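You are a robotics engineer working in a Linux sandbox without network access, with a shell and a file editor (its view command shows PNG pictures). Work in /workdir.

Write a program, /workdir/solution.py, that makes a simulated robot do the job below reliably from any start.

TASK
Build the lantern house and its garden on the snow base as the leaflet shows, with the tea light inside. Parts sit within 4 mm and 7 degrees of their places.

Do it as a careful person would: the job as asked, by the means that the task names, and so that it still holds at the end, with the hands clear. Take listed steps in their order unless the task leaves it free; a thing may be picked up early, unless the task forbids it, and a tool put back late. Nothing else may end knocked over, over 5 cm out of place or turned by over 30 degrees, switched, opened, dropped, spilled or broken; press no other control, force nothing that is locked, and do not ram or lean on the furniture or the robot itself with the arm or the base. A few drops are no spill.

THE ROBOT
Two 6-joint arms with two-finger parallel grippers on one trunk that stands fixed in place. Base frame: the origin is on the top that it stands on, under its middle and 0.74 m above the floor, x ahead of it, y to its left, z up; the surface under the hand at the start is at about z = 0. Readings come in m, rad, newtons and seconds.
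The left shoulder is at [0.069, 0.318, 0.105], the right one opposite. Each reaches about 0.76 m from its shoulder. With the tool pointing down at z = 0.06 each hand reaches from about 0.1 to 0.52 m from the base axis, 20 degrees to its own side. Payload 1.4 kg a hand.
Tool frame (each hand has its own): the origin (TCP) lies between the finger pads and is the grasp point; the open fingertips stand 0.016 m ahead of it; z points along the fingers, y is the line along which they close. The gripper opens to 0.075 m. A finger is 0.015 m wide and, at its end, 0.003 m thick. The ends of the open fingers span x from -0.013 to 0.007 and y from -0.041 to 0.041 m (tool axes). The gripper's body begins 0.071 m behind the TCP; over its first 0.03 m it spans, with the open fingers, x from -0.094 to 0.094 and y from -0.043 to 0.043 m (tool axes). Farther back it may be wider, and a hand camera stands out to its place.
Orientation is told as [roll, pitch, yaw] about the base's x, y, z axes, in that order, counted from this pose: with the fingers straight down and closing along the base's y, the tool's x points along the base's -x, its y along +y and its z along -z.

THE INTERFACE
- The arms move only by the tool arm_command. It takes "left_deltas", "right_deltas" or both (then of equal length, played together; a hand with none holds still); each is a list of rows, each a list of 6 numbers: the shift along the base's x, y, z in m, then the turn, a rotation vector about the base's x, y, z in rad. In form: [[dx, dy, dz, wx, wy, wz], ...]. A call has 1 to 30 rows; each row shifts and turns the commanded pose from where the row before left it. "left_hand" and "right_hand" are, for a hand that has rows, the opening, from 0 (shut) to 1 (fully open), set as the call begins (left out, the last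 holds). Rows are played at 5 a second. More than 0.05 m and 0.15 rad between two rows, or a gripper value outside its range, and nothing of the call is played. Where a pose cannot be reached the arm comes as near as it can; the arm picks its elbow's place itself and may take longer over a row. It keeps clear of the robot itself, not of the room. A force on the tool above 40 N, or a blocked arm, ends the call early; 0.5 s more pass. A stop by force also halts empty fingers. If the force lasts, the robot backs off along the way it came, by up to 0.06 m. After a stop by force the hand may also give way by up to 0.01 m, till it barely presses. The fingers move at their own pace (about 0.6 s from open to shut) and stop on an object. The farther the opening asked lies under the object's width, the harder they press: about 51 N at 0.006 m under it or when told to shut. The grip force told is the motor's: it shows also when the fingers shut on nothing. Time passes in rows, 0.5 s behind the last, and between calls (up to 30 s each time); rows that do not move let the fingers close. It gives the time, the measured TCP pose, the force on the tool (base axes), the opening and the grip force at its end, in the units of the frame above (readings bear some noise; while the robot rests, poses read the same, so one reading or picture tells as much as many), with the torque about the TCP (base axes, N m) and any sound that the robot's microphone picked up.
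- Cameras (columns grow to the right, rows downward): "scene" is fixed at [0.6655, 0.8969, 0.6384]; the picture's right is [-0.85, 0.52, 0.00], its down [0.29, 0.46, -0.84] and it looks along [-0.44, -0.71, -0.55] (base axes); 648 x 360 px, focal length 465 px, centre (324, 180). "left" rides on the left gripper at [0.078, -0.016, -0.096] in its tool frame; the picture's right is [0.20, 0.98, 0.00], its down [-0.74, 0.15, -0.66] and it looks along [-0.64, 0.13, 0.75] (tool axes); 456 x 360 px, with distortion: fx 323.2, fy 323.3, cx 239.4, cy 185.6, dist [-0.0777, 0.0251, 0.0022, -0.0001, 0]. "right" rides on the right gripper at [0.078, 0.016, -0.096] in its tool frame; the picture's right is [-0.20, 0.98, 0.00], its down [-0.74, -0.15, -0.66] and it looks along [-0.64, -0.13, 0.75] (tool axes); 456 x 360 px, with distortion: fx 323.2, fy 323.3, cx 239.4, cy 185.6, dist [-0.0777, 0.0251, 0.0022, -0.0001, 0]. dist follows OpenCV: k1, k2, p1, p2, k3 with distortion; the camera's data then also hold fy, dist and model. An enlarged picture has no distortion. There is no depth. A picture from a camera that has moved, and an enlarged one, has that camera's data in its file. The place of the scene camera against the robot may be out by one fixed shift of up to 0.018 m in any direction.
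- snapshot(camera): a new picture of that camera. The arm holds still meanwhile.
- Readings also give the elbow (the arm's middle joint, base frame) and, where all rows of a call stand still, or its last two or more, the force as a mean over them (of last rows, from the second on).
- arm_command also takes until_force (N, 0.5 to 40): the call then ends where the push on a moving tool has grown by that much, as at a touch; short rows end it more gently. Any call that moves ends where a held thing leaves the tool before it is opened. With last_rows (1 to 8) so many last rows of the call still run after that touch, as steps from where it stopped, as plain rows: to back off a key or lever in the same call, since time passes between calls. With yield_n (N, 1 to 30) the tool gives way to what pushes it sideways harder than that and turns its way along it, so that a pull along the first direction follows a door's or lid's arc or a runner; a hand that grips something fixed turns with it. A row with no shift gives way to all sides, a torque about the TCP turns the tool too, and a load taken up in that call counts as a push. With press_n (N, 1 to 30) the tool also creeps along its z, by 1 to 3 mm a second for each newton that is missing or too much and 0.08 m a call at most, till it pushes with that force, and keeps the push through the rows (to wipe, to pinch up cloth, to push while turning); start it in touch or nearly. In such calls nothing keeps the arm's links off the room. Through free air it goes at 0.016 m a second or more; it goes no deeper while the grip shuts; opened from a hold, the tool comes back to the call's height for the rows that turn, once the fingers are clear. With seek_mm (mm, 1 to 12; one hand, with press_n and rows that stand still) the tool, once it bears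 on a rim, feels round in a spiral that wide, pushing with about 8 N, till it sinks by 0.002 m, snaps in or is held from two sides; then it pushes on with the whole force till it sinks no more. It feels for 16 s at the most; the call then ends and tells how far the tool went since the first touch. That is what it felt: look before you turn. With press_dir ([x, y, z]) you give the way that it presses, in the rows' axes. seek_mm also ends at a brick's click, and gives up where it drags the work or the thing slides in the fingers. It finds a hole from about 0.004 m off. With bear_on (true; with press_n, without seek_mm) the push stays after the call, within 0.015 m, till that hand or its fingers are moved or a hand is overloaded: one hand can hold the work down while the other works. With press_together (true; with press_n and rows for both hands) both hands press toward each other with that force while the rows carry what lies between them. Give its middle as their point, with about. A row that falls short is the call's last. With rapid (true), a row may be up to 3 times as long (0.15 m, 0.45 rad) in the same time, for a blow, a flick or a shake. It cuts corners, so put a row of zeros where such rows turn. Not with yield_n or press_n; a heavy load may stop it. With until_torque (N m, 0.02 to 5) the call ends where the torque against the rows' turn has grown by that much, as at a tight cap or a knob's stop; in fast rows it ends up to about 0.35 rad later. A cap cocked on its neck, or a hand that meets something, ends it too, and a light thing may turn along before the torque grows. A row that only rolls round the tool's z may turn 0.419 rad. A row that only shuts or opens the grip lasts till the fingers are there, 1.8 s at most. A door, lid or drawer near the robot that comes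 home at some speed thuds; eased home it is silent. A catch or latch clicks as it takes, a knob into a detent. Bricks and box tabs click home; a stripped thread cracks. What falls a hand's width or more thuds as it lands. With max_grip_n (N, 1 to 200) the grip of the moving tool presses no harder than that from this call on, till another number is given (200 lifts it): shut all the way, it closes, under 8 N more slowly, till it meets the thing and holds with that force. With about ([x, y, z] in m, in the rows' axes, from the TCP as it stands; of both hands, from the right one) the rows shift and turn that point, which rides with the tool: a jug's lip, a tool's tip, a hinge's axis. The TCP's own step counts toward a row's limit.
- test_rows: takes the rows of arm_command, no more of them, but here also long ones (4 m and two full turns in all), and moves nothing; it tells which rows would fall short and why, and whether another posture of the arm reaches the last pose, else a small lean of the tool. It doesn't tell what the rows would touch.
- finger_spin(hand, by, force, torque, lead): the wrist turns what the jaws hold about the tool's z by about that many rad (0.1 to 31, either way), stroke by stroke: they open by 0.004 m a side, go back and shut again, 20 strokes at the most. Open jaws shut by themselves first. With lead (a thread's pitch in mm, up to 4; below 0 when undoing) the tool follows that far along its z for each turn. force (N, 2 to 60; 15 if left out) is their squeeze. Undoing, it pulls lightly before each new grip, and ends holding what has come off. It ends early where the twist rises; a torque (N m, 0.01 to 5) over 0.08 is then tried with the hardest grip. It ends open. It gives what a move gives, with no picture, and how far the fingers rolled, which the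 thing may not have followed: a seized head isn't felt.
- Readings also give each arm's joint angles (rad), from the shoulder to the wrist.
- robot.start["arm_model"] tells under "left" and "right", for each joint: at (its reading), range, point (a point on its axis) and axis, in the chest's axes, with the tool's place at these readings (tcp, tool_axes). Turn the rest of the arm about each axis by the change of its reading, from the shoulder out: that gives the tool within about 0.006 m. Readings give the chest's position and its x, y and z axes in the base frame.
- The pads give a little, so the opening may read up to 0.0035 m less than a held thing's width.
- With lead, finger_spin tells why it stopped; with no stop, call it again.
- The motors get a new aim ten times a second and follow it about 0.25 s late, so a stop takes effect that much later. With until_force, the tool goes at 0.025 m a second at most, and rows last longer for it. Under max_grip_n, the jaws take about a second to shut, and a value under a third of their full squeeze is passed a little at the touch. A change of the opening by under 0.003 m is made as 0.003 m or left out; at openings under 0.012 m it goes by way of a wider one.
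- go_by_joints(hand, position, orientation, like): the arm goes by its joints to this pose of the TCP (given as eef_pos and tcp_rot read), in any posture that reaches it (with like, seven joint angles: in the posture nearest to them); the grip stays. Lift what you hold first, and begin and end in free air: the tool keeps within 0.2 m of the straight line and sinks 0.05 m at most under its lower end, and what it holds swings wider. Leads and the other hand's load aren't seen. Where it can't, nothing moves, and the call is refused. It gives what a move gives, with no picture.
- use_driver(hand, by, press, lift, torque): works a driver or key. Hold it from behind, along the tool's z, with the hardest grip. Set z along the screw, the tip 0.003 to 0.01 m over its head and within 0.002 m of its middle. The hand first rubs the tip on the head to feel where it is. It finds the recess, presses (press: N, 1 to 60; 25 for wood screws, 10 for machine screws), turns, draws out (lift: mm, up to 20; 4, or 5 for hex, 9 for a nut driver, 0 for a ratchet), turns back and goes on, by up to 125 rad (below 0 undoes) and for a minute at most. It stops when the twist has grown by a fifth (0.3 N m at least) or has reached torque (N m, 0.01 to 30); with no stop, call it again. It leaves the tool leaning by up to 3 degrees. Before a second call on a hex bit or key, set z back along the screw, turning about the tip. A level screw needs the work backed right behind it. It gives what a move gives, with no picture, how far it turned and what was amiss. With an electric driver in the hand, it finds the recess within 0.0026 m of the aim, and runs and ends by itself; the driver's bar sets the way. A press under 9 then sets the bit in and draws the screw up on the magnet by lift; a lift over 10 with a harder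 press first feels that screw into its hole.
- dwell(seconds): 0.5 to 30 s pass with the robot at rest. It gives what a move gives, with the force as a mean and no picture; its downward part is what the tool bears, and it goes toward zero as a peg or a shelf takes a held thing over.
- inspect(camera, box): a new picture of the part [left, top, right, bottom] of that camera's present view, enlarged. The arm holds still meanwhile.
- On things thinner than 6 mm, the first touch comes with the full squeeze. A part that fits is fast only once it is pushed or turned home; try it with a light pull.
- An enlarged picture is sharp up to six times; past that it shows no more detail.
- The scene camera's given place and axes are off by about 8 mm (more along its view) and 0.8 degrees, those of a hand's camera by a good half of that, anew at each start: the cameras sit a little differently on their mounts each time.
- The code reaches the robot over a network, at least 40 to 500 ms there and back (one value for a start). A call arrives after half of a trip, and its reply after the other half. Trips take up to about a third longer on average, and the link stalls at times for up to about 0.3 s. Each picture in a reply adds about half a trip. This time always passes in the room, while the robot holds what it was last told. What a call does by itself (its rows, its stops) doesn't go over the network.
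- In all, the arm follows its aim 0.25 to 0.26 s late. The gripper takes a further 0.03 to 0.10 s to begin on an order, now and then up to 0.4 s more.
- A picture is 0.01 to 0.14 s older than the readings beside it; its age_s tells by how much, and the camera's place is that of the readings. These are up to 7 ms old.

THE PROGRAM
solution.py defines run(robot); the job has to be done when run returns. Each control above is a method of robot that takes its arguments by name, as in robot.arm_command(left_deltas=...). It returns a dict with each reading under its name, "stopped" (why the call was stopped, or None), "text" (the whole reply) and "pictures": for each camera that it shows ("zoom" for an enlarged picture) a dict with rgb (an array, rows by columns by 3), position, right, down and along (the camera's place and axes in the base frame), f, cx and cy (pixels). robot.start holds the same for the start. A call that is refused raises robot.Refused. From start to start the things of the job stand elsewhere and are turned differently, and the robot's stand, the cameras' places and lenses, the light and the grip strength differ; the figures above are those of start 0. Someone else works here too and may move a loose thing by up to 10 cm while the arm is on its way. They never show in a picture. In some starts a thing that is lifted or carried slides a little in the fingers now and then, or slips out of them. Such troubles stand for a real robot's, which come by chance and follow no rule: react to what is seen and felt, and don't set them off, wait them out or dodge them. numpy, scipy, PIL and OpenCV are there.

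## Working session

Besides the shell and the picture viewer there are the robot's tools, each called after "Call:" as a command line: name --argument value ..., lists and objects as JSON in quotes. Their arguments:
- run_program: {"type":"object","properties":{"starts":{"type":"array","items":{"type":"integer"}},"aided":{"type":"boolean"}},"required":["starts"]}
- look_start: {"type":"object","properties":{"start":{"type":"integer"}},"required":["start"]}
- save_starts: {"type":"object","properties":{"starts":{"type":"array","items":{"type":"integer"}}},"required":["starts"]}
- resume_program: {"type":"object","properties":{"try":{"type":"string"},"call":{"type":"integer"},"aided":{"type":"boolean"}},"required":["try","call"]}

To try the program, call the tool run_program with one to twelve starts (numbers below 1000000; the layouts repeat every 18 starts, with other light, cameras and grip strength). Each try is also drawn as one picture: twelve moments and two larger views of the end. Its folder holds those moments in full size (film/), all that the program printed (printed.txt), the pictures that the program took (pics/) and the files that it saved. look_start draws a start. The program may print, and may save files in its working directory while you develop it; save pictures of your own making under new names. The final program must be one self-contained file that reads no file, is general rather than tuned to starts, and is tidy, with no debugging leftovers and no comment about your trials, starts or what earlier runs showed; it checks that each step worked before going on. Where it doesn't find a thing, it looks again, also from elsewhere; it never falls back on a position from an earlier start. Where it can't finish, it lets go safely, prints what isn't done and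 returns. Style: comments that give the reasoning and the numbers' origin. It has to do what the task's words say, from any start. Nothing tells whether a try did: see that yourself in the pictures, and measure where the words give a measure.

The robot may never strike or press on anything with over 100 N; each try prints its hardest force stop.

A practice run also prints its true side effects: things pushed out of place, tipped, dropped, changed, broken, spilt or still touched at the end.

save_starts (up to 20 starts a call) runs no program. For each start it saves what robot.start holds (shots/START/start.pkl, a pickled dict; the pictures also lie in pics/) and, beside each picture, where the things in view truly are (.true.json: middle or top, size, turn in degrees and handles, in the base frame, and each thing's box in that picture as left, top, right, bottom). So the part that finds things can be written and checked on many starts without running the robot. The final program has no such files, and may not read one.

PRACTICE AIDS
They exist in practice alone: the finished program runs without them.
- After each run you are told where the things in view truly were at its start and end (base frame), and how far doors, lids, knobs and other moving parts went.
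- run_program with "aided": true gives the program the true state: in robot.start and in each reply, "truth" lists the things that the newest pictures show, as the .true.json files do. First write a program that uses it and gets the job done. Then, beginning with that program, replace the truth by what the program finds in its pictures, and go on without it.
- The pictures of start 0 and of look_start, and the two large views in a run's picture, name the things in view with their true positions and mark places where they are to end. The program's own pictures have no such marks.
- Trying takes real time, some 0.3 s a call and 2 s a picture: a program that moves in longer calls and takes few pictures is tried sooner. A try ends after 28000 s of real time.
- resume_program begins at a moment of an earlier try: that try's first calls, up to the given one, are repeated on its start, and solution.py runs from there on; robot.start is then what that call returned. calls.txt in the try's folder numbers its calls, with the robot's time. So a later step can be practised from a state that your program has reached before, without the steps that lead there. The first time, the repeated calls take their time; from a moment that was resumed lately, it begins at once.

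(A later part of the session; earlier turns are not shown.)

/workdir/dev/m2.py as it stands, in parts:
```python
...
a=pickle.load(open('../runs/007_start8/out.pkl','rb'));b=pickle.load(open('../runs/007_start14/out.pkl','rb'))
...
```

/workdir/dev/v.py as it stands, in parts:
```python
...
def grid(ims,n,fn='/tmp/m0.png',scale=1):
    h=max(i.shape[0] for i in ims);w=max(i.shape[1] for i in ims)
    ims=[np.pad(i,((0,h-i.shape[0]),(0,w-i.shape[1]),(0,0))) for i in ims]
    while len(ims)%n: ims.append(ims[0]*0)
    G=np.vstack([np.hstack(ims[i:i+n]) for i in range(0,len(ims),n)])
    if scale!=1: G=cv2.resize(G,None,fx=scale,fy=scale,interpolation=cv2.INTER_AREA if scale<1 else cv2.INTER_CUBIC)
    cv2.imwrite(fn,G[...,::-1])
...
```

```bash
cd /workdir && cat dev/vlib.py dev/shapes0.py dev/m4.py dev/exp_common.py dev/e5.py; grep -n "def finger_balls" -A60 solution.py | head -90
```

```text
import sys,pickle,time
for f in ('a_geom','b_kin','c_solid','e_vision'): exec(open(f'/workdir/src/{f}.py').read())
sys.path.insert(0,'/workdir/dev')
from v import grid,gam
np.set_printoptions(precision=4,suppress=True,linewidth=170)
def cam_T(p): return pose(np.stack([p['right'],p['down'],p['along']],1),p['position'])
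def overlay(pic,body,T,obs=(),s=2,g=0.7,fit=None,im=None):
    if im is None: im=cv2.resize(gam(pic.rgb,g),None,fx=s,fy=s,interpolation=cv2.INTER_CUBIC)
    rows,pa,cr=outline(pic,body,T,obs);px,n=projected(pic,rows,T)
    for p,c in zip(px,cr): cv2.circle(im,tuple(np.round(((p+.5)*s-.5)*16).astype(int)),16,(0,255,255) if c else (255,0,255),-1,cv2.LINE_AA,4)
    return im
FAINT_EDGE=0.03;EDGE_NOISE=1.0
PAINT={'white':((190,190,190),.5,.1),'red':((135,30,40),.45,.25),'dark green':((35,70,50),.45,.18),'light green':((65,105,45),.45,.18),'orange':((135,65,35),.45,.2),
'gold':((150,110,25),.5,.3),'amber':((175,130,50),.45,.25),'blue':((30,60,130),.45,.3),'slate':((55,62,75),.6,.15),'black':((40,40,42),.9,.2),'wood':((95,68,42),.5,.15),'rack':((150,112,80),.5,.12),'finger':((55,55,56),.7,.12)}
def feat(c):
    l=np.log(c+0.06);return np.stack([l.mean(-1),l[...,0]-l[...,1],l[...,2]-l[...,1]],-1)
def paint_likeness(c,paints):
    m=np.array([feat(np.array(PAINT[p][0])/190) for p in paints]).reshape(-1,3);s=np.array([(PAINT[p][1],PAINT[p][2],PAINT[p][2]) for p in paints]).reshape(-1,3)
    return np.exp(-0.5*(((feat(c)-m[:,None])/s[:,None])**2).sum(-1)/2)
def mkpic(d):
    p=Picture(d,cam_T(d));im=p.rgb[::3,::3].reshape(-1,3)+1
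    a,b=np.log(im[:,0]/im[:,1]),np.log(im[:,2]/im[:,1]);t=(a-b>0.35)&(a-b<0.8)&(a>0.03)&(a<0.3)&(im[:,1]>40)
    p.white=np.median(im[t],0)/[0.63,0.51,0.38] if t.mean()>0.03 else np.percentile(im,97,0)
    return p
from vlib import *
def peg(r,top,ch=1.2,z0=0): return turned([(r-ch,z0),(r,z0+ch),(r,top)],'wood')
def tea(r=19,rt=19,h=20,c=1,cz=1,c0=1,f0=3,f1=4.6,z1=26.5,f2=3,top=38):
    return Body(turned([(r-c0,0),(r,c0),(rt,h-cz),(rt-c,h)],'white'),turned([(f0,h),(f1,z1),(f2,32),(0.5,top)],'amber'))
def chim(pr=4,pl=10.5,r=8.5,z=37.5,R=10.5,c=1,top=42.5):
    return Body(peg(pr,pl),rod(r,pl,z,'orange'),turned([(R-c,z),(R,z+c),(R,top-c),(R-c,top)],'white'))
def tree(z0=15,r0=22,z0b=20,r1a=12.5,z1=48,r1=17.5,r2a=7.5,z2=78,r2=11.3,tip=1,top=110,pr=4,paint='dark green'):
    return Body(peg(pr,z0),turned([(r0,z0),(r0,z0b),(r1a,z1),(r1,z1),(r2a,z2),(r2,z2),(tip,top)],paint))
def snow(R=18,zc=28,r=13,zh=54.5,sr=11.5,s0=42,s1=46,pr=3,top=76,p0=4):
    return Body(peg(p0,zc-R+1),turned(arc(R,0,zc,-80,80,17),'white'),turned(arc(r,0,zh,-80,80,17),'white'),rod(sr,s0,s1,'blue'),turned([(pr,zh+r-1),(pr,top-1),(pr-1,top)],'wood'))
def hat(R=13.5,t=3,r=9,top=18): return Body(turned([(R,0),(R,t),(r,t),(r,top)],'black'))
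TAB=9.5
def panes(x0,x1,z0,z1,paint,closed=True):
    c=rectangle(x0,x1,z0+TAB,z1+TAB)[::-1]
    return [Mark([(x,-2.5,z) for x,z in c],-EY,paint,closed),Mark([(-x,2.5,z) for x,z in c],EY,paint,closed)]
def plate(half,paint): return Solid(mirrored([(25,0),(25,TAB)]+[(x,z+TAB) for x,z in half]),5,paint)
def rgable(w=45,e=65,top=110,dw=15,dh=48,ww=13,w0=56,w1=84): return Body(plate([(w,0),(w,e),(0,top)],'red'),*panes(-dw,dw,0,dh,'red'),*panes(-ww,ww,w0,w1,'red'))
def wgable(w=45,e=65,top=110,ww=16,w0=34,w1=68): return Body(plate([(w,0),(w,e),(0,top)],'white'),*panes(-ww,ww,w0,w1,'white'))
def side(w=39,h=62.5,a=5,b=31,w0=20,w1=48): return Body(plate([(w,0),(w,h)],'red'),*panes(a,b,w0,w1,'red'),*panes(-b,-a,w0,w1,'red'))
def fence(w=36,h=8,pw=4,pitch=15,sh=30,top=35,r0=19,r1=25,rw=36,rt=3):
    pk=[]
    for x in(2*pitch,pitch): pk+=[(x+pw,h),(x+pw,sh),(x,top),(x-pw,sh),(x-pw,h)]
    return Body(plate([(w,0),(w,h)]+pk+[(pw,h),(pw,sh),(0,top)],'wood'),Solid(rectangle(-rw,rw,r0+TAB,r1+TAB),rt,'wood'))
def star(R=18,r=8,zc=95,t=9,pr=4):
    o=[((r,R)[k%2==0]*np.cos(a),zc+(r,R)[k%2==0]*np.sin(a)) for k,a in enumerate(np.arange(90,450,36)*DEG)]
    return Body(peg(pr,zc-r+2),Solid(o,t,'gold'))
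def roof(w=60,t=5.6,L=110,rw=9,r0=59,top=79,hr=4.5,ez=3,ex=3):
    sl=Solid(mirrored([(0,w-ex),(w-ex,0),(w,ez),(0,w+ez)])[:-1],L,'slate')
    return Body(sl,Solid(rectangle(-rw,rw,r0,top),L,'white'),Mark([(x,y,top) for x,y in arc(hr,0,0,360,15,24)],EZ,'white'))
def base(hole=4.5,sl=51,sw=6,well=19.6,L=260,W=170):
    def cut(cx,cy,w,h): return Mark([(x,y,20) for x,y in rectangle(cx-w/2,cx+w/2,cy-h/2,cy+h/2)[::-1]],EZ,'white')
    def bore(cx,cy,r): return Mark([(x,y,20) for x,y in arc(r,cx,cy,360,15,24)],EZ,'white')
    return Body(block(L,W,20,'white'),*[cut(*c,sl,sw) for c in[(-5,57),(-5,-27),(-78,-66)]],*[cut(*c,sw,sl) for c in[(-47.5,15),(37.5,15)]],cut(-5,-57.5,28,51),
      *[bore(x,y,hole) for x,y in[(95,50),(-98,45),(-98,-18),(92,-40)]],bore(-5,15,well))
def coarse(pic,body,T,R=60,step=2):
    rows,pa,cr=outline(pic,body,T);px,n=projected(pic,rows,T)
    k=np.nonzero(~cr)[0][::max(1,len(px)//150)];px,n,pa=px[k],n[k],pa[k]
    sh=np.stack(combinations(np.arange(-R,R+1,step),np.arange(-R,R+1,step)),-1)
    im=cv2.GaussianBlur(pic.rgb,(0,0),1.5)
    i,o=(sample(im,px[:,None]+s*4*n[:,None]+sh) for s in(-1,1))
    c=norm(i-o)/(norm(i+o)/2+30);sc=(c/(c+0.15)*paint_likeness(i/pic.white,pa)).mean(0);j=sc.argmax()
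    C=pic.pose;d=unit(np.r_[(px.mean(0)+sh[j]-pic.centre)/pic.focal,1]);e=unit(np.r_[(px.mean(0)-pic.centre)/pic.focal,1])
    pic.pose=C@pose(rot(np.cross(d,e)));return sc[j]
from m3 import *
def read_T(r,h): return pose(Rotation.from_euler('xyz',r[h+'_tcp_rot']).as_matrix(),r[h+'_eef_pos'])@FINGERS_DOWN
def fingers(xs=6.5,xk=6.5,x3=6.5,t0=2.5,zk=0,tk=6,t3=16,zt=16,xa=-3,za=16,xb=-20,yb=0,xc=-52,yc=2,gap=75):
    M=[]
    for s in(1,-1):
        o=[(x3,t3,-30),(xk,tk,zk),(xs,t0,zt-0.5),(xs,0.3,zt)];i=[(xs,0,zt),(xa,0,za),(xb,yb,0),(xc,yc,-30)]
        f=lambda L:[(x,s*(y+gap/2),z) for x,y,z in L][::s]
        M+=[Mark(f(o),EX,'finger',False),Mark(f(i),-s*EY,'finger',False)]
    return Body(*M)
V=[];body=fingers()
for s in range(18):
    r=pickle.load(open(f'../shots/{s}/start.pkl','rb'))
    for h in HANDS:
        p=mkpic(r['pictures'][h]);p.pose=inv(read_T(r,h))@p.pose;M=p.pose.copy()
        sc=coarse(p,body,np.eye(4),R=26,step=2);T=M@inv(p.pose);p.pose=M
        F=Fit(body,np.eye(4),[p],M,[.003]*3+[.005]*3,(10,8,6,4,4),start=pose(p=place_of(T)))
        V.append([p,F.pose,[],F])
print([round(float(v[3].support),2) for v in V])
def shape_fit2():
    global body
    par={k:v.default for k,v in inspect.signature(fingers).parameters.items()};free=[k for k in par if k!='gap'];x0=np.array([par[k] for k in free],float);x=x0.copy()
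    sd=np.array([1.0 if k in('xs','xk','x3','zt','yb','yc') else 3 for k in free]);mk=lambda x:fingers(**dict(zip(free,x)))
    for reach in(6,5,4,3,3,2,2):
        body=mk(x);B=[mk(x+0.05*e) for e in np.eye(len(x))];H=np.diag(sd**-2.);g=-H@(x-x0);al=[]
        for v in V:
            p=v[0];pr=np.array([.003]*3+[.005]*3);F=Fit(body,np.eye(4),[p],p.pose,pr,(reach,reach),start=v[1]);v[1]=T=F.pose;v[3]=F
            if F.support<np.percentile([u[3].support for u in V],25):continue
            _,pt,n,t,pl,cr=F.found[0]
            def res(b):
                px,nn=projected(p,b.edges,T);j=cKDTree(np.c_[px,20*nn]).query(np.c_[t,20*n])[1];return ((t-px[j])*nn[j]).sum(1)
            r=res(body);Js=np.clip(np.stack([(res(b)-r)/0.05 for b in B],1),-10,10);Jp=-F.linearise(p,pt,n,t)[0]
            W=0.2*pl/(1+(r/(reach/3))**2)**2;Pi=np.diag(pr**-2);Hp=np.linalg.inv((Jp.T*W)@Jp+Pi);C=(Js.T*W)@Jp
            d=step_between(np.eye(4),inv(p.pose)@T@p.pose)
            H+=(Js.T*W)@Js-C@Hp@C.T;g+=-(Js.T*W)@r+C@Hp@((Jp.T*W)@r+Pi@d);al.append(r)
        x+=np.linalg.solve(H,g)
    print(' '.join(f'{k}={v:.2f}({e:.2f})' for k,v,e in zip(free,x,np.sqrt(np.diag(np.linalg.inv(H))))),np.median(np.abs(np.concatenate(al))))
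shape_fit2()
print([round(float(v[3].support),2) for v in V])
D=np.array([step_between(v[0].pose,inv(v[1])@v[0].pose) for v in V])*[1e3,1e3,1e3,57.3,57.3,57.3]
print(D.mean(0),D.std(0),np.abs(D).max(0))
grid([overlay(v[0],body,v[1],s=2)[200:620] for v in V[:4]],2)
import pickle, time
np.set_printoptions(precision=4,suppress=True,linewidth=170)
def read_T(r,h): return pose(Rotation.from_euler('xyz',r[h+'_tcp_rot']).as_matrix(),r[h+'_eef_pos'])@FINGERS_DOWN
def read_q(r,h): return np.delete(np.array(r[h+'_joint angles']),2)
def cam_T(p): return pose(np.stack([p['right'],p['down'],p['along']],1),p['position'])
def truth_boxes(tr):
    out=[]
    for x in tr:
        sx,sy,sz=np.array(x['size'])*1000
        if x['tilt']>45: sx=sy=sz;sz=40
        out.append((block(sx,sy,sz),standing(x['centre'][0],x['centre'][1],x['foot_top_z'][0],x['yaw']*DEG),0))
    return out
POLE=[(Body(rod(50,0,90)),shift(),0),(Body(rod(45,0,700)),shift(0,0,0.06)@turn(1,-0.29),0)]
class XArm:
    def __init__(s,robot,h,obs):
        s.robot=robot;s.h=h;s.r=robot.start;s.cmd=read_T(s.r,h);s.obs=obs;s.gap=0.075
        s.mount=inv(s.cmd)@cam_T(s.r['pictures'][h])
    @property
    def T(s): return read_T(s.r,s.h)
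    @property
    def q(s): return read_q(s.r,s.h)
    def send(s,Ts,**kw):
        for i in range(0,len(Ts),30):
            rows=[]
            for T in Ts[i:i+30]:
                rows.append(step_between(s.cmd,T).tolist());s.cmd=T
            s.r=s.robot.arm_command(**{s.h+'_deltas':rows},**kw)
            if s.r['stopped'] or 'out of reach' in s.r['text']: print('STOP',s.r['stopped'],[l for l in s.r['text'].split('\n') if 'reach' in l]);s.cmd=s.T;return None
        return s.r
    def clear(s,q):
        c,r=arm_balls(s.h,np.atleast_2d(q),tool_balls(s.h,s.gap))
        own=(np.hypot(*(c[:,14:,:2]-arm_foot(s.h)[:2]).transpose(2,0,1))-r[14:]-0.07).min(1)
        return np.minimum(np.minimum(clearance(c,r,s.obs,0.06),own),(c[...,2]-r).min(1))
    def line(s,T,step=0.02,rs=0.1,hold=0,**kw): return s.send(list(line(s.cmd,T,step,rs))+[T]*hold,**kw)
    def goto(s,T,hold=2,margin=0.025,**kw):
        q0=inverse(s.h,s.cmd)[0];q1=inverse(s.h,T)[0]
        m=min(margin,s.clear(q0)[0]-0.002,s.clear(q1)[0]-0.002)
        rng=np.random.default_rng(0)
        cands=[[q0,q1]]
        for k in range(300):
            up=np.array([0,-0.3,-0.1,-0.3,0,0])
            a=q0+up*rng.uniform(0,2)+rng.normal(0,0.002*k,6);b=q1+up*rng.uniform(0,2)+rng.normal(0,0.002*k,6)
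            cands.append([q0,a,b,q1])
        for c in cands:
            Q=np.vstack([np.linspace(a,b,30) for a,b in zip(c,c[1:])])
            if joint_room(Q).min()>0 and s.clear(Q).min()>m: break
        else: print('no path');return None
        Ts=[]
        for a,b in zip(c,c[1:]):
            n=1
            while True:
                t=forward(s.h,np.linspace(a,b,n+1));D=step_between(t[:-1],t[1:])
                if norm(D[:,:3]).max()<0.035 and norm(D[:,3:]).max()<0.13:break
                n+=1
            Ts+=list(t[1:])
        return s.send(Ts+[T]*hold,**kw)
    def view_poses(s,P,dist,elev,azs=np.arange(0,360,15),rolls=np.arange(0,360,15),off=20,margin=0.03):
        az,ro=combinations(np.array(azs)*DEG,np.array(rolls)*DEG)
        C=pose(p=P)@turn(2,az)@turn(1,np.pi/2+elev*DEG+0*az)@turn(2,ro)@shift(z=-dist)@turn(0,-off*DEG)
        T=C@inv(s.mount);q,room=inverse(s.h,T);T,q=T[room>0.1],q[room>0.1]
        if not len(T): return T,q
        k=s.clear(q)>margin
        return T[k],q[k]
def proj(p,P):
    d=np.asarray(P)-p['position']; z=d@p['along']
    x=(d@p['right'])/z;y=(d@p['down'])/z
    if p.get('dist') is not None:
        k1,k2,p1,p2,_=p['dist'];r2=x*x+y*y;g=1+k1*r2+k2*r2*r2
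        x,y=x*g+2*p1*x*y+p2*(r2+2*x*x),y*g+p1*(r2+2*y*y)+2*p2*x*y
    return np.stack([p['cx']+p['f']*x,p['cy']+p.get('fy',p['f'])*y],-1)
def leaf_for(tr):
    b=[x for x in tr if x['name']=='snow base'][0]
    if not any('leaflet' in x['name'] for x in tr):
        tr=tr+[dict(name='leaflet',centre=[0.645,b['centre'][1],0.133],size=[0.42,0.193,0.265],yaw=-90,tilt=0,foot_top_z=[0,.265])]
    return tr
def run(robot):
    out=[];log=[];truth={}
    def note(r):
        for x in r.get('truth',[]): truth[(x['name'],round(x['centre'][0],2),round(x['centre'][1],2))]=x
    note(robot.start)
    arms={h:XArm(robot,h,[]) for h in HANDS}
    def shot(A,kind,box=None):
        r=robot.inspect(camera=A.h,box=box) if box else robot.snapshot(camera=A.h)
        note(r);out.append(dict(h=A.h,kind=kind,p=r['pictures']['zoom' if box else A.h],gap=A.r[A.h+'_finger_gap'],q=A.q,cmd=A.cmd))
    def joints(A,q1,hold=1,**kw):
        q0=inverse(A.h,A.cmd)[0];n=1
        while True:
            t=forward(A.h,np.linspace(q0,q1,n+1));D=step_between(t[:-1],t[1:])
            if norm(D[:,:3]).max()<0.045 and norm(D[:,3:]).max()<0.14:break
            n+=1
        return A.send(list(t[1:])+[t[-1]]*hold,**kw)
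    for h,A in arms.items():
        r=A.send([A.cmd]*2)
        if h=='left':print(r['text'][:900])
        print(h,'idle',step_between(read_T(robot.start,h),A.T)*1e3)
        a=inverse(h,A.cmd)[0][0]*-SIDE[h];A.line(stepped(A.cmd,[0,0,0.03,0.12*np.sin(a),-0.12*np.cos(a),0]))
        q=inverse(h,A.cmd)[0];joints(A,[q[0],-0.5,1.6,1.3,q[4],q[5]],hold=0)
    for h,A in arms.items():
        joints(A,[inverse(h,A.cmd)[0][0],-0.70,1.62,1.44,1.05,1.85],hold=0,**{h+'_hand':0.0})
        turned=robot.start['right_joint angles'][0]>0.1
        for i,az in enumerate(np.arange(-105,106,35)*DEG):
            if turned and h=='right' and not -0.1<az<1.3: continue
            joints(A,[az,-0.70,1.62,1.44,1.05,1.85],hold=1,**{h+'_hand':0.0})
            shot(A,'survey')
        A.gap=0;A.home=A.cmd
        joints(A,[-0.3 if h=='left' else 0.2,-0.70,1.62,1.44,1.05,1.85],hold=0);A.home=A.cmd
    tr=leaf_for(list(truth.values()))
    obs=[(Body(b),T,m) for b,T,m in truth_boxes(tr)]+POLE+[(Body(block(2000,2000,125)),shift(),0)]
    lf=[x for x in tr if 'leaflet' in x['name']][0]
    obs.append((Body(block(2000,200,900)),standing(*lf['centre'][:2],0,lf['yaw']*DEG)@shift(y=0.2),0))
    B=[x for x in tr if x['name']=='snow base'][0];P=np.array(B['centre'])
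    rng=np.random.default_rng(1)
    for h,A in arms.items():
        A.obs=obs[:-2]+obs[-1:];done=[]
        for k in range(5):
            for dist in(0.24,0.3,0.38,0.48):
                Ts=[A.view_poses(P,dist,e,off=12,azs=np.arange(0,360,20),rolls=np.arange(0,360,20),margin=0.05) for e in(35,50,65,80)]
                T=np.concatenate([t for t,q in Ts]);q=np.concatenate([q for t,q in Ts])
                if len(T)>15:break
            if not len(T):break
            sc=np.min([norm(q-d) for d in done],0) if done else rng.random(len(q))
            i=sc.argmax();done.append(q[i])
            if A.goto(T[i],hold=2,margin=0.04,**{h+'_hand':[0,1,0.5,0.15,0][k]}) is None: continue
            shot(A,'base')
            if k<3 and h=='left' or k<2: shot(A,'finger',[120,100,360,290])
        T=standing(P[0],P[1],0.11,0)@turn(2,np.arange(0,360,10)*DEG)@turn(1,-0.2)@FINGERS_DOWN
        q,room=inverse(h,T);k=np.nonzero(room>0.15)[0]
        if len(k):k=k[A.clear(q[k])>0.03]
        if len(k) and A.goto(T[rng.choice(k)],hold=1,margin=0.04) is not None:
            T0=A.cmd;q0=inverse(h,T0)[0]
            for i in range(14):
                q1=q0+rng.uniform(-0.014,0.014,6);n=[1,2,4][i%3];qa=inverse(h,A.cmd)[0]
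                A.send(list(forward(h,np.linspace(qa,q1,n+1)[1:])));a=inverse(h,A.T)[0]
                if i%2:A.send([A.cmd]*3)
                log.append((h,n,q1,a,inverse(h,A.T)[0],A.r[h+'_wrist_force']))
        A.goto(A.home,hold=0,margin=0.04)
    pickle.dump((out,log,list(truth.values())),open('out.pkl','wb'))
255:def finger_balls():
256-    """Balls (x, y, z, radius) that fill the finger at +y when shut; outline measured in side views of the gripper."""
257-    balls = []
258-    for z in np.array([14, 8, 1, -7, -16, -26, -37, -49, -61]) * MM:
259-        radius = np.interp(z, [-0.055, -0.04, -0.02, 0, 0.016], [0.028, 0.02, 0.011, 0.006, 0.003]) / 2
260-        far = np.interp(z - radius / 2, [-0.058, -0.05, -0.038, 0.016], [-0.093, -0.078, -0.056, -0.005])
261-        count = int(np.ceil((0.006 - far - 2 * radius) / max(0.006, 1.3 * radius))) + 1
262-        balls += [(x, radius, z, radius) for x in np.linspace(far + radius, 0.006 - radius, count)]
263-    return np.array(balls)
264-
265-
266-FINGER_BALLS = finger_balls()
267-PALM_BALLS = np.array([(x, y, -0.082, 0.012) for x in np.linspace(-0.083, -0.007, 5) for y in np.linspace(-0.034, 0.034, 5)]
268-                      + [(-0.044, 0, z, 0.032) for z in (-0.112, -0.14, -0.17)] + [(-0.083, 0, -0.1, 0.018)])
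269-# The balls of the links, in the frames of link_frames.
270-LINK_BALLS = (np.array([(0, 0, z, 0.045) for z in np.linspace(0.05, UPPER_ARM, 5)]),
271-              np.array([(x, 0, 0.06, 0.045) for x in np.linspace(0.03, FOREARM[0], 6)]),
272-              np.array([(0, 0, 0.035, 0.04), (0.045, 0, 0, 0.04), (0.045, 0, 0.035, 0.035)]))
273-
274-
275-def tool_balls(hand, gap):
276-    """Balls that fill the gripper with its fingers `gap` apart, and the camera on its stalk (tool frame)."""
277-    finger = FINGER_BALLS + [0, gap / 2, 0, 0]
278-    stalk = np.linspace([-0.01, 0, -0.12, 0.008], [0.065, -0.014 * SIDE[hand], -0.11, 0.008], 7)
279-    camera = [(0.083, -0.017 * SIDE[hand], -0.105, 0.018)]
280-    return np.vstack([finger, finger * [1, -1, 1, 1], PALM_BALLS, stalk, camera])
281-
282-
283-def arm_balls(hand, q, in_tool):
284-    """Centres (... x n x 3) and radii of the balls of a whole arm."""
285-    groups = LINK_BALLS + (in_tool,)
286-    centres = [apply(T, balls[:, :3]) for T, balls in zip(link_frames(hand, q), groups)]
287-    return np.concatenate(centres, -2), np.concatenate([balls[:, 3] for balls in groups])
288-
289-
290-def clearance(centres, radii, obstacles, enough=0.04):
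291-    """Least gap between each set of balls (k x n x 3) and the obstacles (body, pose, extra margin), up to `enough`."""
292-    gaps = np.full(centres.shape[:2], float(enough))
293-    flat = centres.reshape(-1, 3)
294-    all_radii = np.tile(radii, len(centres))
295-    squares = (flat ** 2).sum(-1)
296-    for body, T, margin in obstacles:
297-        middle = apply(T, body.middle[None])[0]
298-        near = np.nonzero(squares - 2 * flat @ middle + middle @ middle < (body.radius + margin + enough + all_radii) ** 2)[0]
299-        if len(near):
300-            d = body.distance(apply(inv(T), flat[near])) - all_radii[near] - margin
301-            gaps.flat[near] = np.minimum(gaps.flat[near], d)
302-    return gaps.min(1)
303-import pickle, time
304-np.set_printoptions(precision=4,suppress=True,linewidth=170)
305-def read_T(r,h): return pose(Rotation.from_euler('xyz',r[h+'_tcp_rot']).as_matrix(),r[h+'_eef_pos'])@FINGERS_DOWN
306-def read_q(r,h): return np.delete(np.array(r[h+'_joint angles']),2)
307-def cam_T(p): return pose(np.stack([p['right'],p['down'],p['along']],1),p['position'])
308-def truth_boxes(tr):
309-    out=[]
310-    for x in tr:
311-        sx,sy,sz=np.array(x['size'])*1000
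312-        if x['tilt']>45: sx=sy=sz;sz=40
313-        out.append((block(sx,sy,sz),standing(x['centre'][0],x['centre'][1],x['foot_top_z'][0],x['yaw']*DEG),0))
314-    return out
315-POLE=[(Body(rod(50,0,90)),shift(),0),(Body(rod(45,0,700)),shift(0,0,0.06)@turn(1,-0.29),0)]
```

View /workdir/start0/pics/000_scene.png

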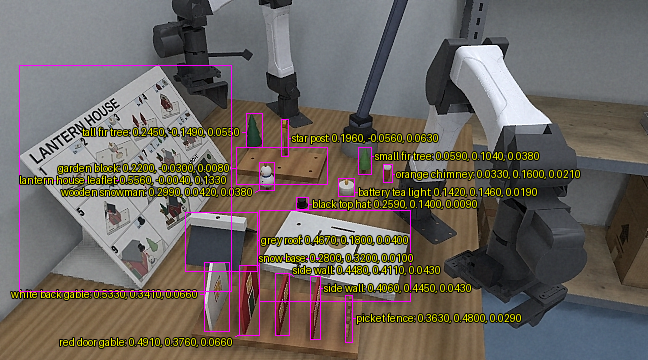

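```bash
cd /workdir && cp solution.py dev/old_solution_e5.py && cat dev/v.py dev/layouts.py dev/draw_layouts.py && cd dev && python draw_layouts.py && ls -la /tmp/*.png | tail
```

```text
import sys;sys.path.insert(0,'/workdir/dev')
from core0 import *
def grid(ims,n,fn='/tmp/m0.png',scale=1):
    h=max(i.shape[0] for i in ims);w=max(i.shape[1] for i in ims)
    ims=[np.pad(i,((0,h-i.shape[0]),(0,w-i.shape[1]),(0,0))) for i in ims]
    while len(ims)%n: ims.append(ims[0]*0)
    G=np.vstack([np.hstack(ims[i:i+n]) for i in range(0,len(ims),n)])
    if scale!=1: G=cv2.resize(G,None,fx=scale,fy=scale,interpolation=cv2.INTER_AREA if scale<1 else cv2.INTER_CUBIC)
    cv2.imwrite(fn,G[...,::-1])
def gam(im,g=0.55): return (255*(im/255.)**g).astype(np.uint8)
import json,glob,pickle,numpy as np
def layout(s):
    things=[]
    for f in sorted(glob.glob(f'/workdir/shots/{s}/pics/*.true.json')):
        for t in json.load(open(f))['things']:
            if not any(t['name']==u['name'] and np.allclose(t['centre'],u['centre'],atol=2e-3) for u in things): things.append(t)
    return things
if __name__=='__main__':
    allnames=['snow base','battery tea light','red door gable','white back gable','side wall','picket fence','grey roof','orange chimney','tall fir tree','small fir tree','wooden snowman','star post','black top hat','garden block','wall block','lantern house leaflet']
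    for s in range(18):
        L=layout(s);n=[t['name'] for t in L]
        print(s,len(L),'missing',[a for a in allnames if a not in n],'extra',[a for a in n if a not in allnames], n.count('side wall'))
import sys;sys.path.insert(0,'/workdir/dev')
from layouts import *
import cv2
from v import grid
COL={'snow base':(200,200,200),'battery tea light':(255,200,0),'red door gable':(255,0,0),'white back gable':(255,255,255),'side wall':(255,120,120),'picket fence':(200,160,90),'grey roof':(120,130,150),'orange chimney':(255,130,0),'tall fir tree':(0,140,60),'small fir tree':(100,255,100),'wooden snowman':(120,200,255),'star post':(255,255,0),'black top hat':(200,0,200),'garden block':(120,80,40),'wall block':(120,80,40),'lantern house leaflet':(80,80,200)}
def draw(L,s,S=330):
    im=np.zeros((int(0.95*S),int(1.6*S),3),np.uint8)
    px=lambda p:(int((0.8-p[1])*S),int((0.8-p[0])*S))
    for y in(0.3,-0.3):
        cv2.circle(im,px((0.06,y)),5,(255,255,255),-1)
        for r in(0.17,0.47,0.58):cv2.circle(im,px((0.06,y)),int(r*S),(60,60,60),1)
    cv2.circle(im,px((0,0)),int(.047*S),(100,100,255),1)
    for t in sorted(L,key=lambda t:t['centre'][2]):
        c=np.array(t['centre'][:2]);a=np.radians(t['yaw']);u=np.array([np.cos(a),np.sin(a)]);v=np.array([-u[1],u[0]]);sx,sy=np.array(t['size'][:2])/2
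        P=np.array([px(c+i*sx*u+j*sy*v) for i,j in((1,1),(1,-1),(-1,-1),(-1,1))])
        (cv2.fillPoly(im,[P],COL[t['name']]) if sx<0.05 else cv2.polylines(im,[P],True,COL[t['name']],1))
        if t['name']=='snow base': cv2.line(im,px(c),px(c-0.085*v),(200,200,200),2)
    cv2.putText(im,str(s),(5,20),0,0.7,(255,255,255),2)
    return im
if __name__=='__main__':
    grid([draw(layout(s),s) for s in range(9)],3,'/tmp/m0.png');grid([draw(layout(s),s) for s in range(9,18)],3,'/tmp/m1.png')
-rw-r--r-- 1 agent agent 2210428 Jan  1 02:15 /tmp/leaf_003_start11.png
-rw-r--r-- 1 agent agent 1681016 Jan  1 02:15 /tmp/leaf_003_start12.png
-rw-r--r-- 1 agent agent 1627570 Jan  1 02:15 /tmp/leaf_003_start26.png
-rw-r--r-- 1 agent agent 1727156 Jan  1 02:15 /tmp/leaf_003_start8.png
-rw-r--r-- 1 agent agent  119742 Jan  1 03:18 /tmp/m0.png
-rw-r--r-- 1 agent agent  120810 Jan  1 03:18 /tmp/m1.png
-rw-r--r-- 1 agent agent 2056084 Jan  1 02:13 /tmp/m2.png
-rw-r--r-- 1 agent agent 2568680 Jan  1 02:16 /tmp/p_003_start11.png
-rw-r--r-- 1 agent agent 2007509 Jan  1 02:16 /tmp/p_003_start8.png
```

View /tmp/m0.png

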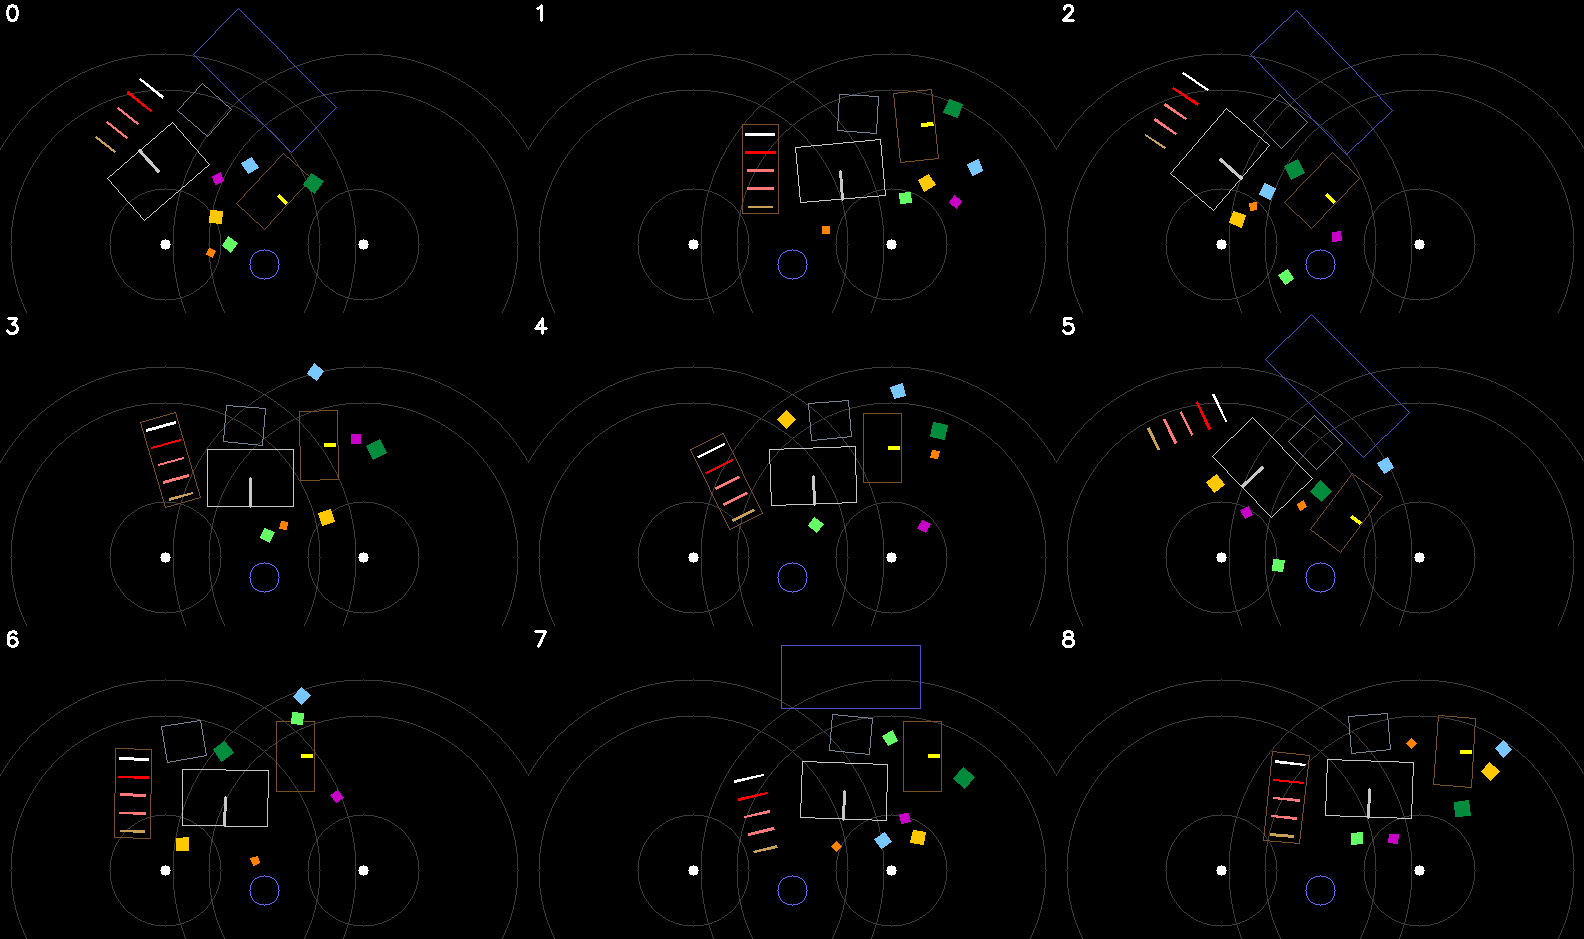

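View /tmp/m1.png

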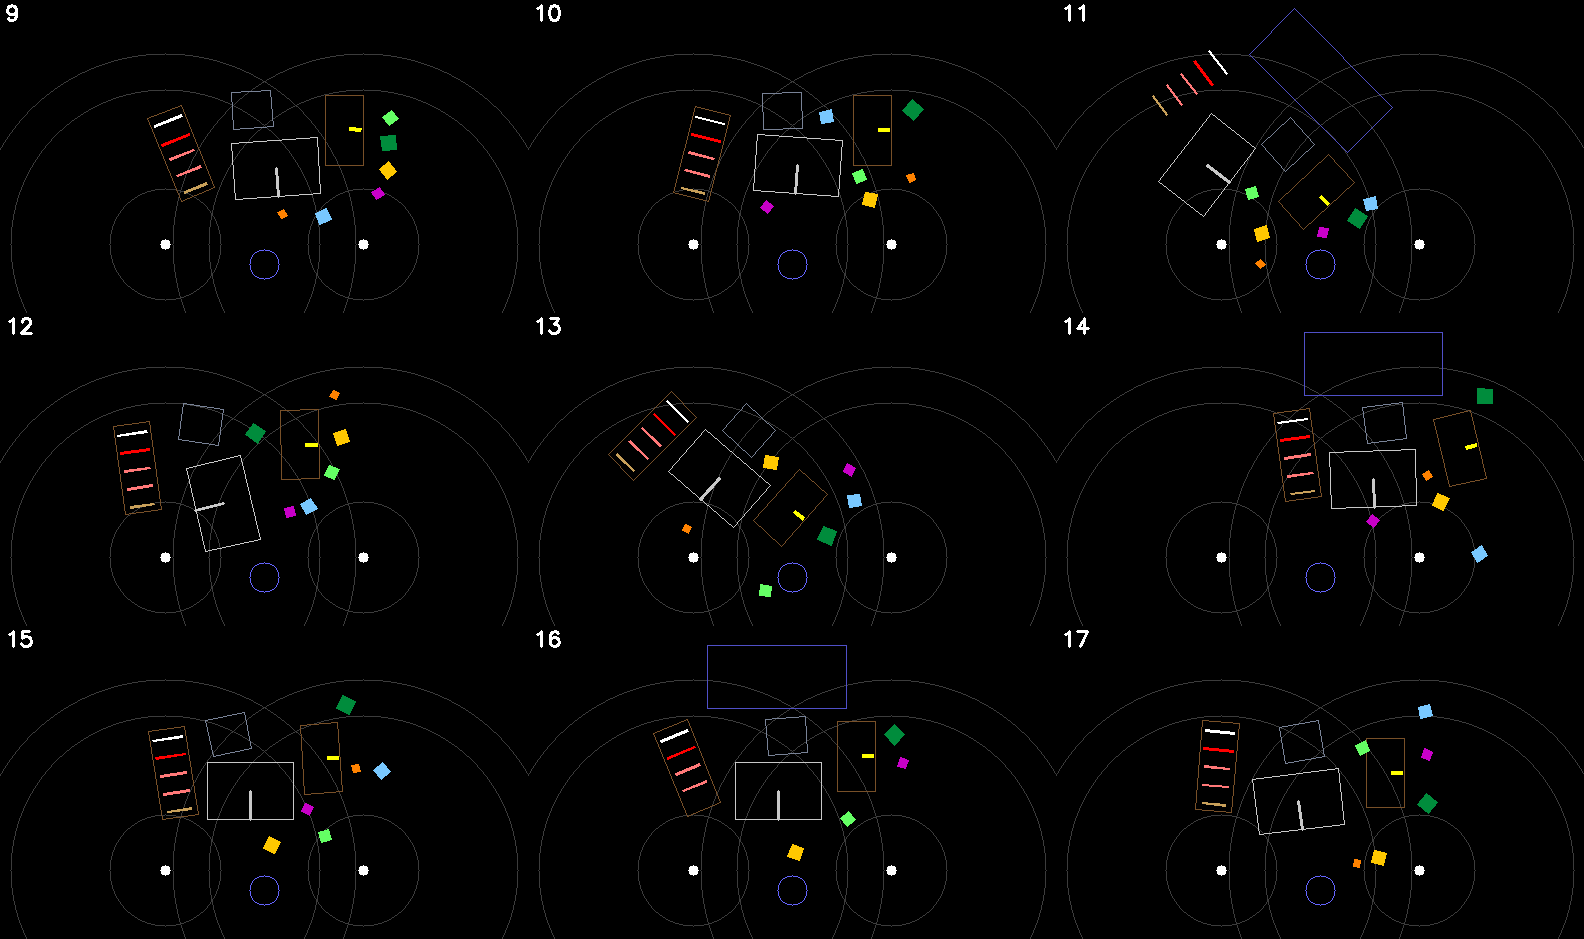

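```bash
cd /workdir/dev && cat m2.py m3.py && python - <<'E'
import pickle
for s in (8,14):
    d=pickle.load(open(f'/workdir/runs/007_start{s}/out.pkl','rb'))
    out=d[0] if isinstance(d,tuple) else d
    print(len(out),[ (i,o.get('name',o.get('kind'))) for i,o in enumerate(out)][:80] if isinstance(out[0],dict) else [(i,[x for x in o if isinstance(x,(str,int,float))]) for i,o in enumerate(out)])
E
```

```text
from shapes0 import *
a=pickle.load(open('../runs/007_start8/out.pkl','rb'));b=pickle.load(open('../runs/007_start14/out.pkl','rb'))
SM=dict(z0=12,r0=16.5,z0b=16,r1a=9.5,z1=34,r1=13,r2a=5.6,z2=54,r2=8.3,tip=1,top=75,paint='light green')
SETS={'tea':(tea,{},a[0:4]),'chim':(chim,{},a[4:8]),'tall':(tree,{},a[8:12]),'small':(tree,SM,a[12:15]),'snow':(snow,{},a[15:19]),'hat':(hat,{},a[19:22]),
'rgable':(rgable,{},b[0:4]),'wgable':(wgable,{},b[4:8]),'side':(side,{},b[8:16]),'fence':(fence,{},b[16:20]),'roof':(roof,{},b[20:24]),'star':(star,{},b[24:28])}
def init(name):
    f,kw,obs=SETS[name];body=f(**kw);V=[]
    for o in obs:
        x=o['x'];T=standing(x['centre'][0],x['centre'][1],x['foot_top_z'][0],x['yaw']*DEG);p=mkpic(o['z'])
        ob=[(Body(block(150,150,16)),standing(*x['centre'][:2]),0)] if x['foot_top_z'][0]>0.003 else []
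        coarse(p,body,T,R=110,step=4);coarse(p,body,T,R=6,step=1)
        F=Fit(body,T,[p],T@shift(z=body.middle[2]),[.01]*3+[.04]*3,(14,10,8,6,4,4),ob);V.append([p,F.pose,ob,F])
    return body,V
if __name__=='__main__':
    ims=[]
    for name in sys.argv[1:]:
        t=time.time();body,V=init(name);print(name,[round(v[3].support,2) for v in V],round(time.time()-t,1))
        ims+=[overlay(p,body,T,ob,s=1) for p,T,ob,F in V[:4]]+[V[0][0].rgb.astype(np.uint8)*0]*(4-len(V[:4]))
    grid(ims,4,scale=0.8)
from m2 import *
import inspect
from scipy.spatial import cKDTree
from scipy.optimize import least_squares
def shape_fit(f,kw,V,fixed,rounds=(6,4,3,3),sd=2.0):
    par={k:v.default for k,v in inspect.signature(f).parameters.items()};par.update(kw)
    free=[k for k in par if k not in fixed and k!='paint'];x0=np.array([par[k] for k in free],float);x=x0.copy()
    mk=lambda x:f(**{**par,**dict(zip(free,x))})
    for reach in rounds:
        body=mk(x);tg=[]
        for v in V:
            p,T,ob=v[:3];F=Fit(body,T,[p],T@shift(z=body.middle[2]),[.01]*3+[.03]*3,(reach,reach),ob);v[1]=F.pose;v[3]=F
            _,pt,n,t,pl,cr=F.found[0];k=pl>0.3;tg.append((t[k],n[k],pl[k]))
        def res1(body,p,T,t,n):
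            eye=place_of(inv(T)@p.pose);E=body.edges;fa,fb=(((eye-E[:,0])*E[:,j]).sum(1)>0 for j in(2,3))
            k=(fa!=fb)|(fa&fb&((E[:,2]*E[:,3]).sum(1)<0.5));px,nn=projected(p,E[k],T)
            q=lambda px,nn:np.c_[px,10*(nn[:,0]**2-nn[:,1]**2),20*nn[:,0]*nn[:,1]]
            j=cKDTree(q(px,nn)).query(q(t,n))[1];return ((t-px[j])*nn[j]).sum(1)*np.sign((nn[j]*n).sum(1))
        for it in range(3):
            body=mk(x);B=[mk(x+0.05*e) for e in np.eye(len(x))];H=np.diag(np.full(len(x),sd**-2.));g=-H@(x-x0);keep=[];al=[]
            for (p,T,ob,F),(t,n,w) in zip(V,tg):
                fr=T@shift(z=body.middle[2]);mv=lambda d:fr@stepped(np.eye(4),d)@inv(fr)@T
                r=res1(body,p,T,t,n);Js=np.clip(np.stack([(res1(b,p,T,t,n)-r)/0.05 for b in B],1),-30,30)
                hs=np.r_[[1e-5]*3,[2e-4]*3];Jp=np.stack([np.clip(res1(body,p,mv(h*e),t,n)-r,-.3,.3)/h for e,h in zip(np.eye(6),hs)],1)
                W=w/(1+(r/(reach/3))**2)**2;Hp=np.linalg.inv((Jp.T*W)@Jp+np.diag([1e4]*3+[1e3]*3));C=(Js.T*W)@Jp
                H+=(Js.T*W)@Js-C@Hp@C.T;g+=-(Js.T*W)@r+C@Hp@((Jp.T*W)@r);keep.append((Hp,C,(Jp.T*W)@r,fr,T));al.append(r)
            dx=np.linalg.solve(H,g);x+=dx
            for v,(Hp,C,gp,fr,T) in zip(V,keep): v[1]=fr@stepped(np.eye(4),-Hp@(gp+C.T@dx))@inv(fr)@T
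    s=np.sqrt(np.diag(np.linalg.inv(H)))
    print(' '.join(f'{k}={v:.2f}({e:.2f})' for k,v,e in zip(free,x,s)),'| med',np.median(np.abs(np.concatenate(al))).round(2),[round(float(v[3].support),2) for v in V])
    return mk(x)
FIX={'tea':['r'],'chim':['top'],'tall':['top'],'small':['top'],'snow':['top'],'hat':['R'],'rgable':['w'],'wgable':['w'],'side':['w'],'fence':['w'],'roof':['L','t'],'star':['t']}
if __name__=='__main__':
  ims=[]
  for name in sys.argv[1:]:
    body,V=init(name);print(name,end=': ');f,kw,_=SETS[name];body=shape_fit(f,kw,V,FIX[name])
    ims+=[overlay(p,body,T,ob,s=1) for p,T,ob,F in V[:4]]+[V[0][0].rgb.astype(np.uint8)*0]*(4-len(V[:4]))
    pickle.dump([v[:2] for v in V],open(f'/tmp/V_{name}.pkl','wb')) if 0 else 0
  grid(ims,4,scale=0.8)
22 [(0, None), (1, None), (2, None), (3, None), (4, None), (5, None), (6, None), (7, None), (8, None), (9, None), (10, None), (11, None), (12, None), (13, None), (14, None), (15, None), (16, None), (17, None), (18, None), (19, None), (20, None), (21, None)]
28 [(0, None), (1, None), (2, None), (3, None), (4, None), (5, None), (6, None), (7, None), (8, None), (9, None), (10, None), (11, None), (12, None), (13, None), (14, None), (15, None), (16, None), (17, None), (18, None), (19, None), (20, None), (21, None), (22, None), (23, None), (24, None), (25, None), (26, None), (27, None)]
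```

```bash
cd /workdir/dev && python - <<'E'
from m2 import *
ims=[gam(o['z']['rgb'],0.6) for o in a[15:19]+b[20:24]]
grid(ims,4,scale=0.85)
print([ (o['x']['yaw']) for o in a[15:19]])
E
```

```text
[-46.0, -46.0, -46.0, -46.0]
```

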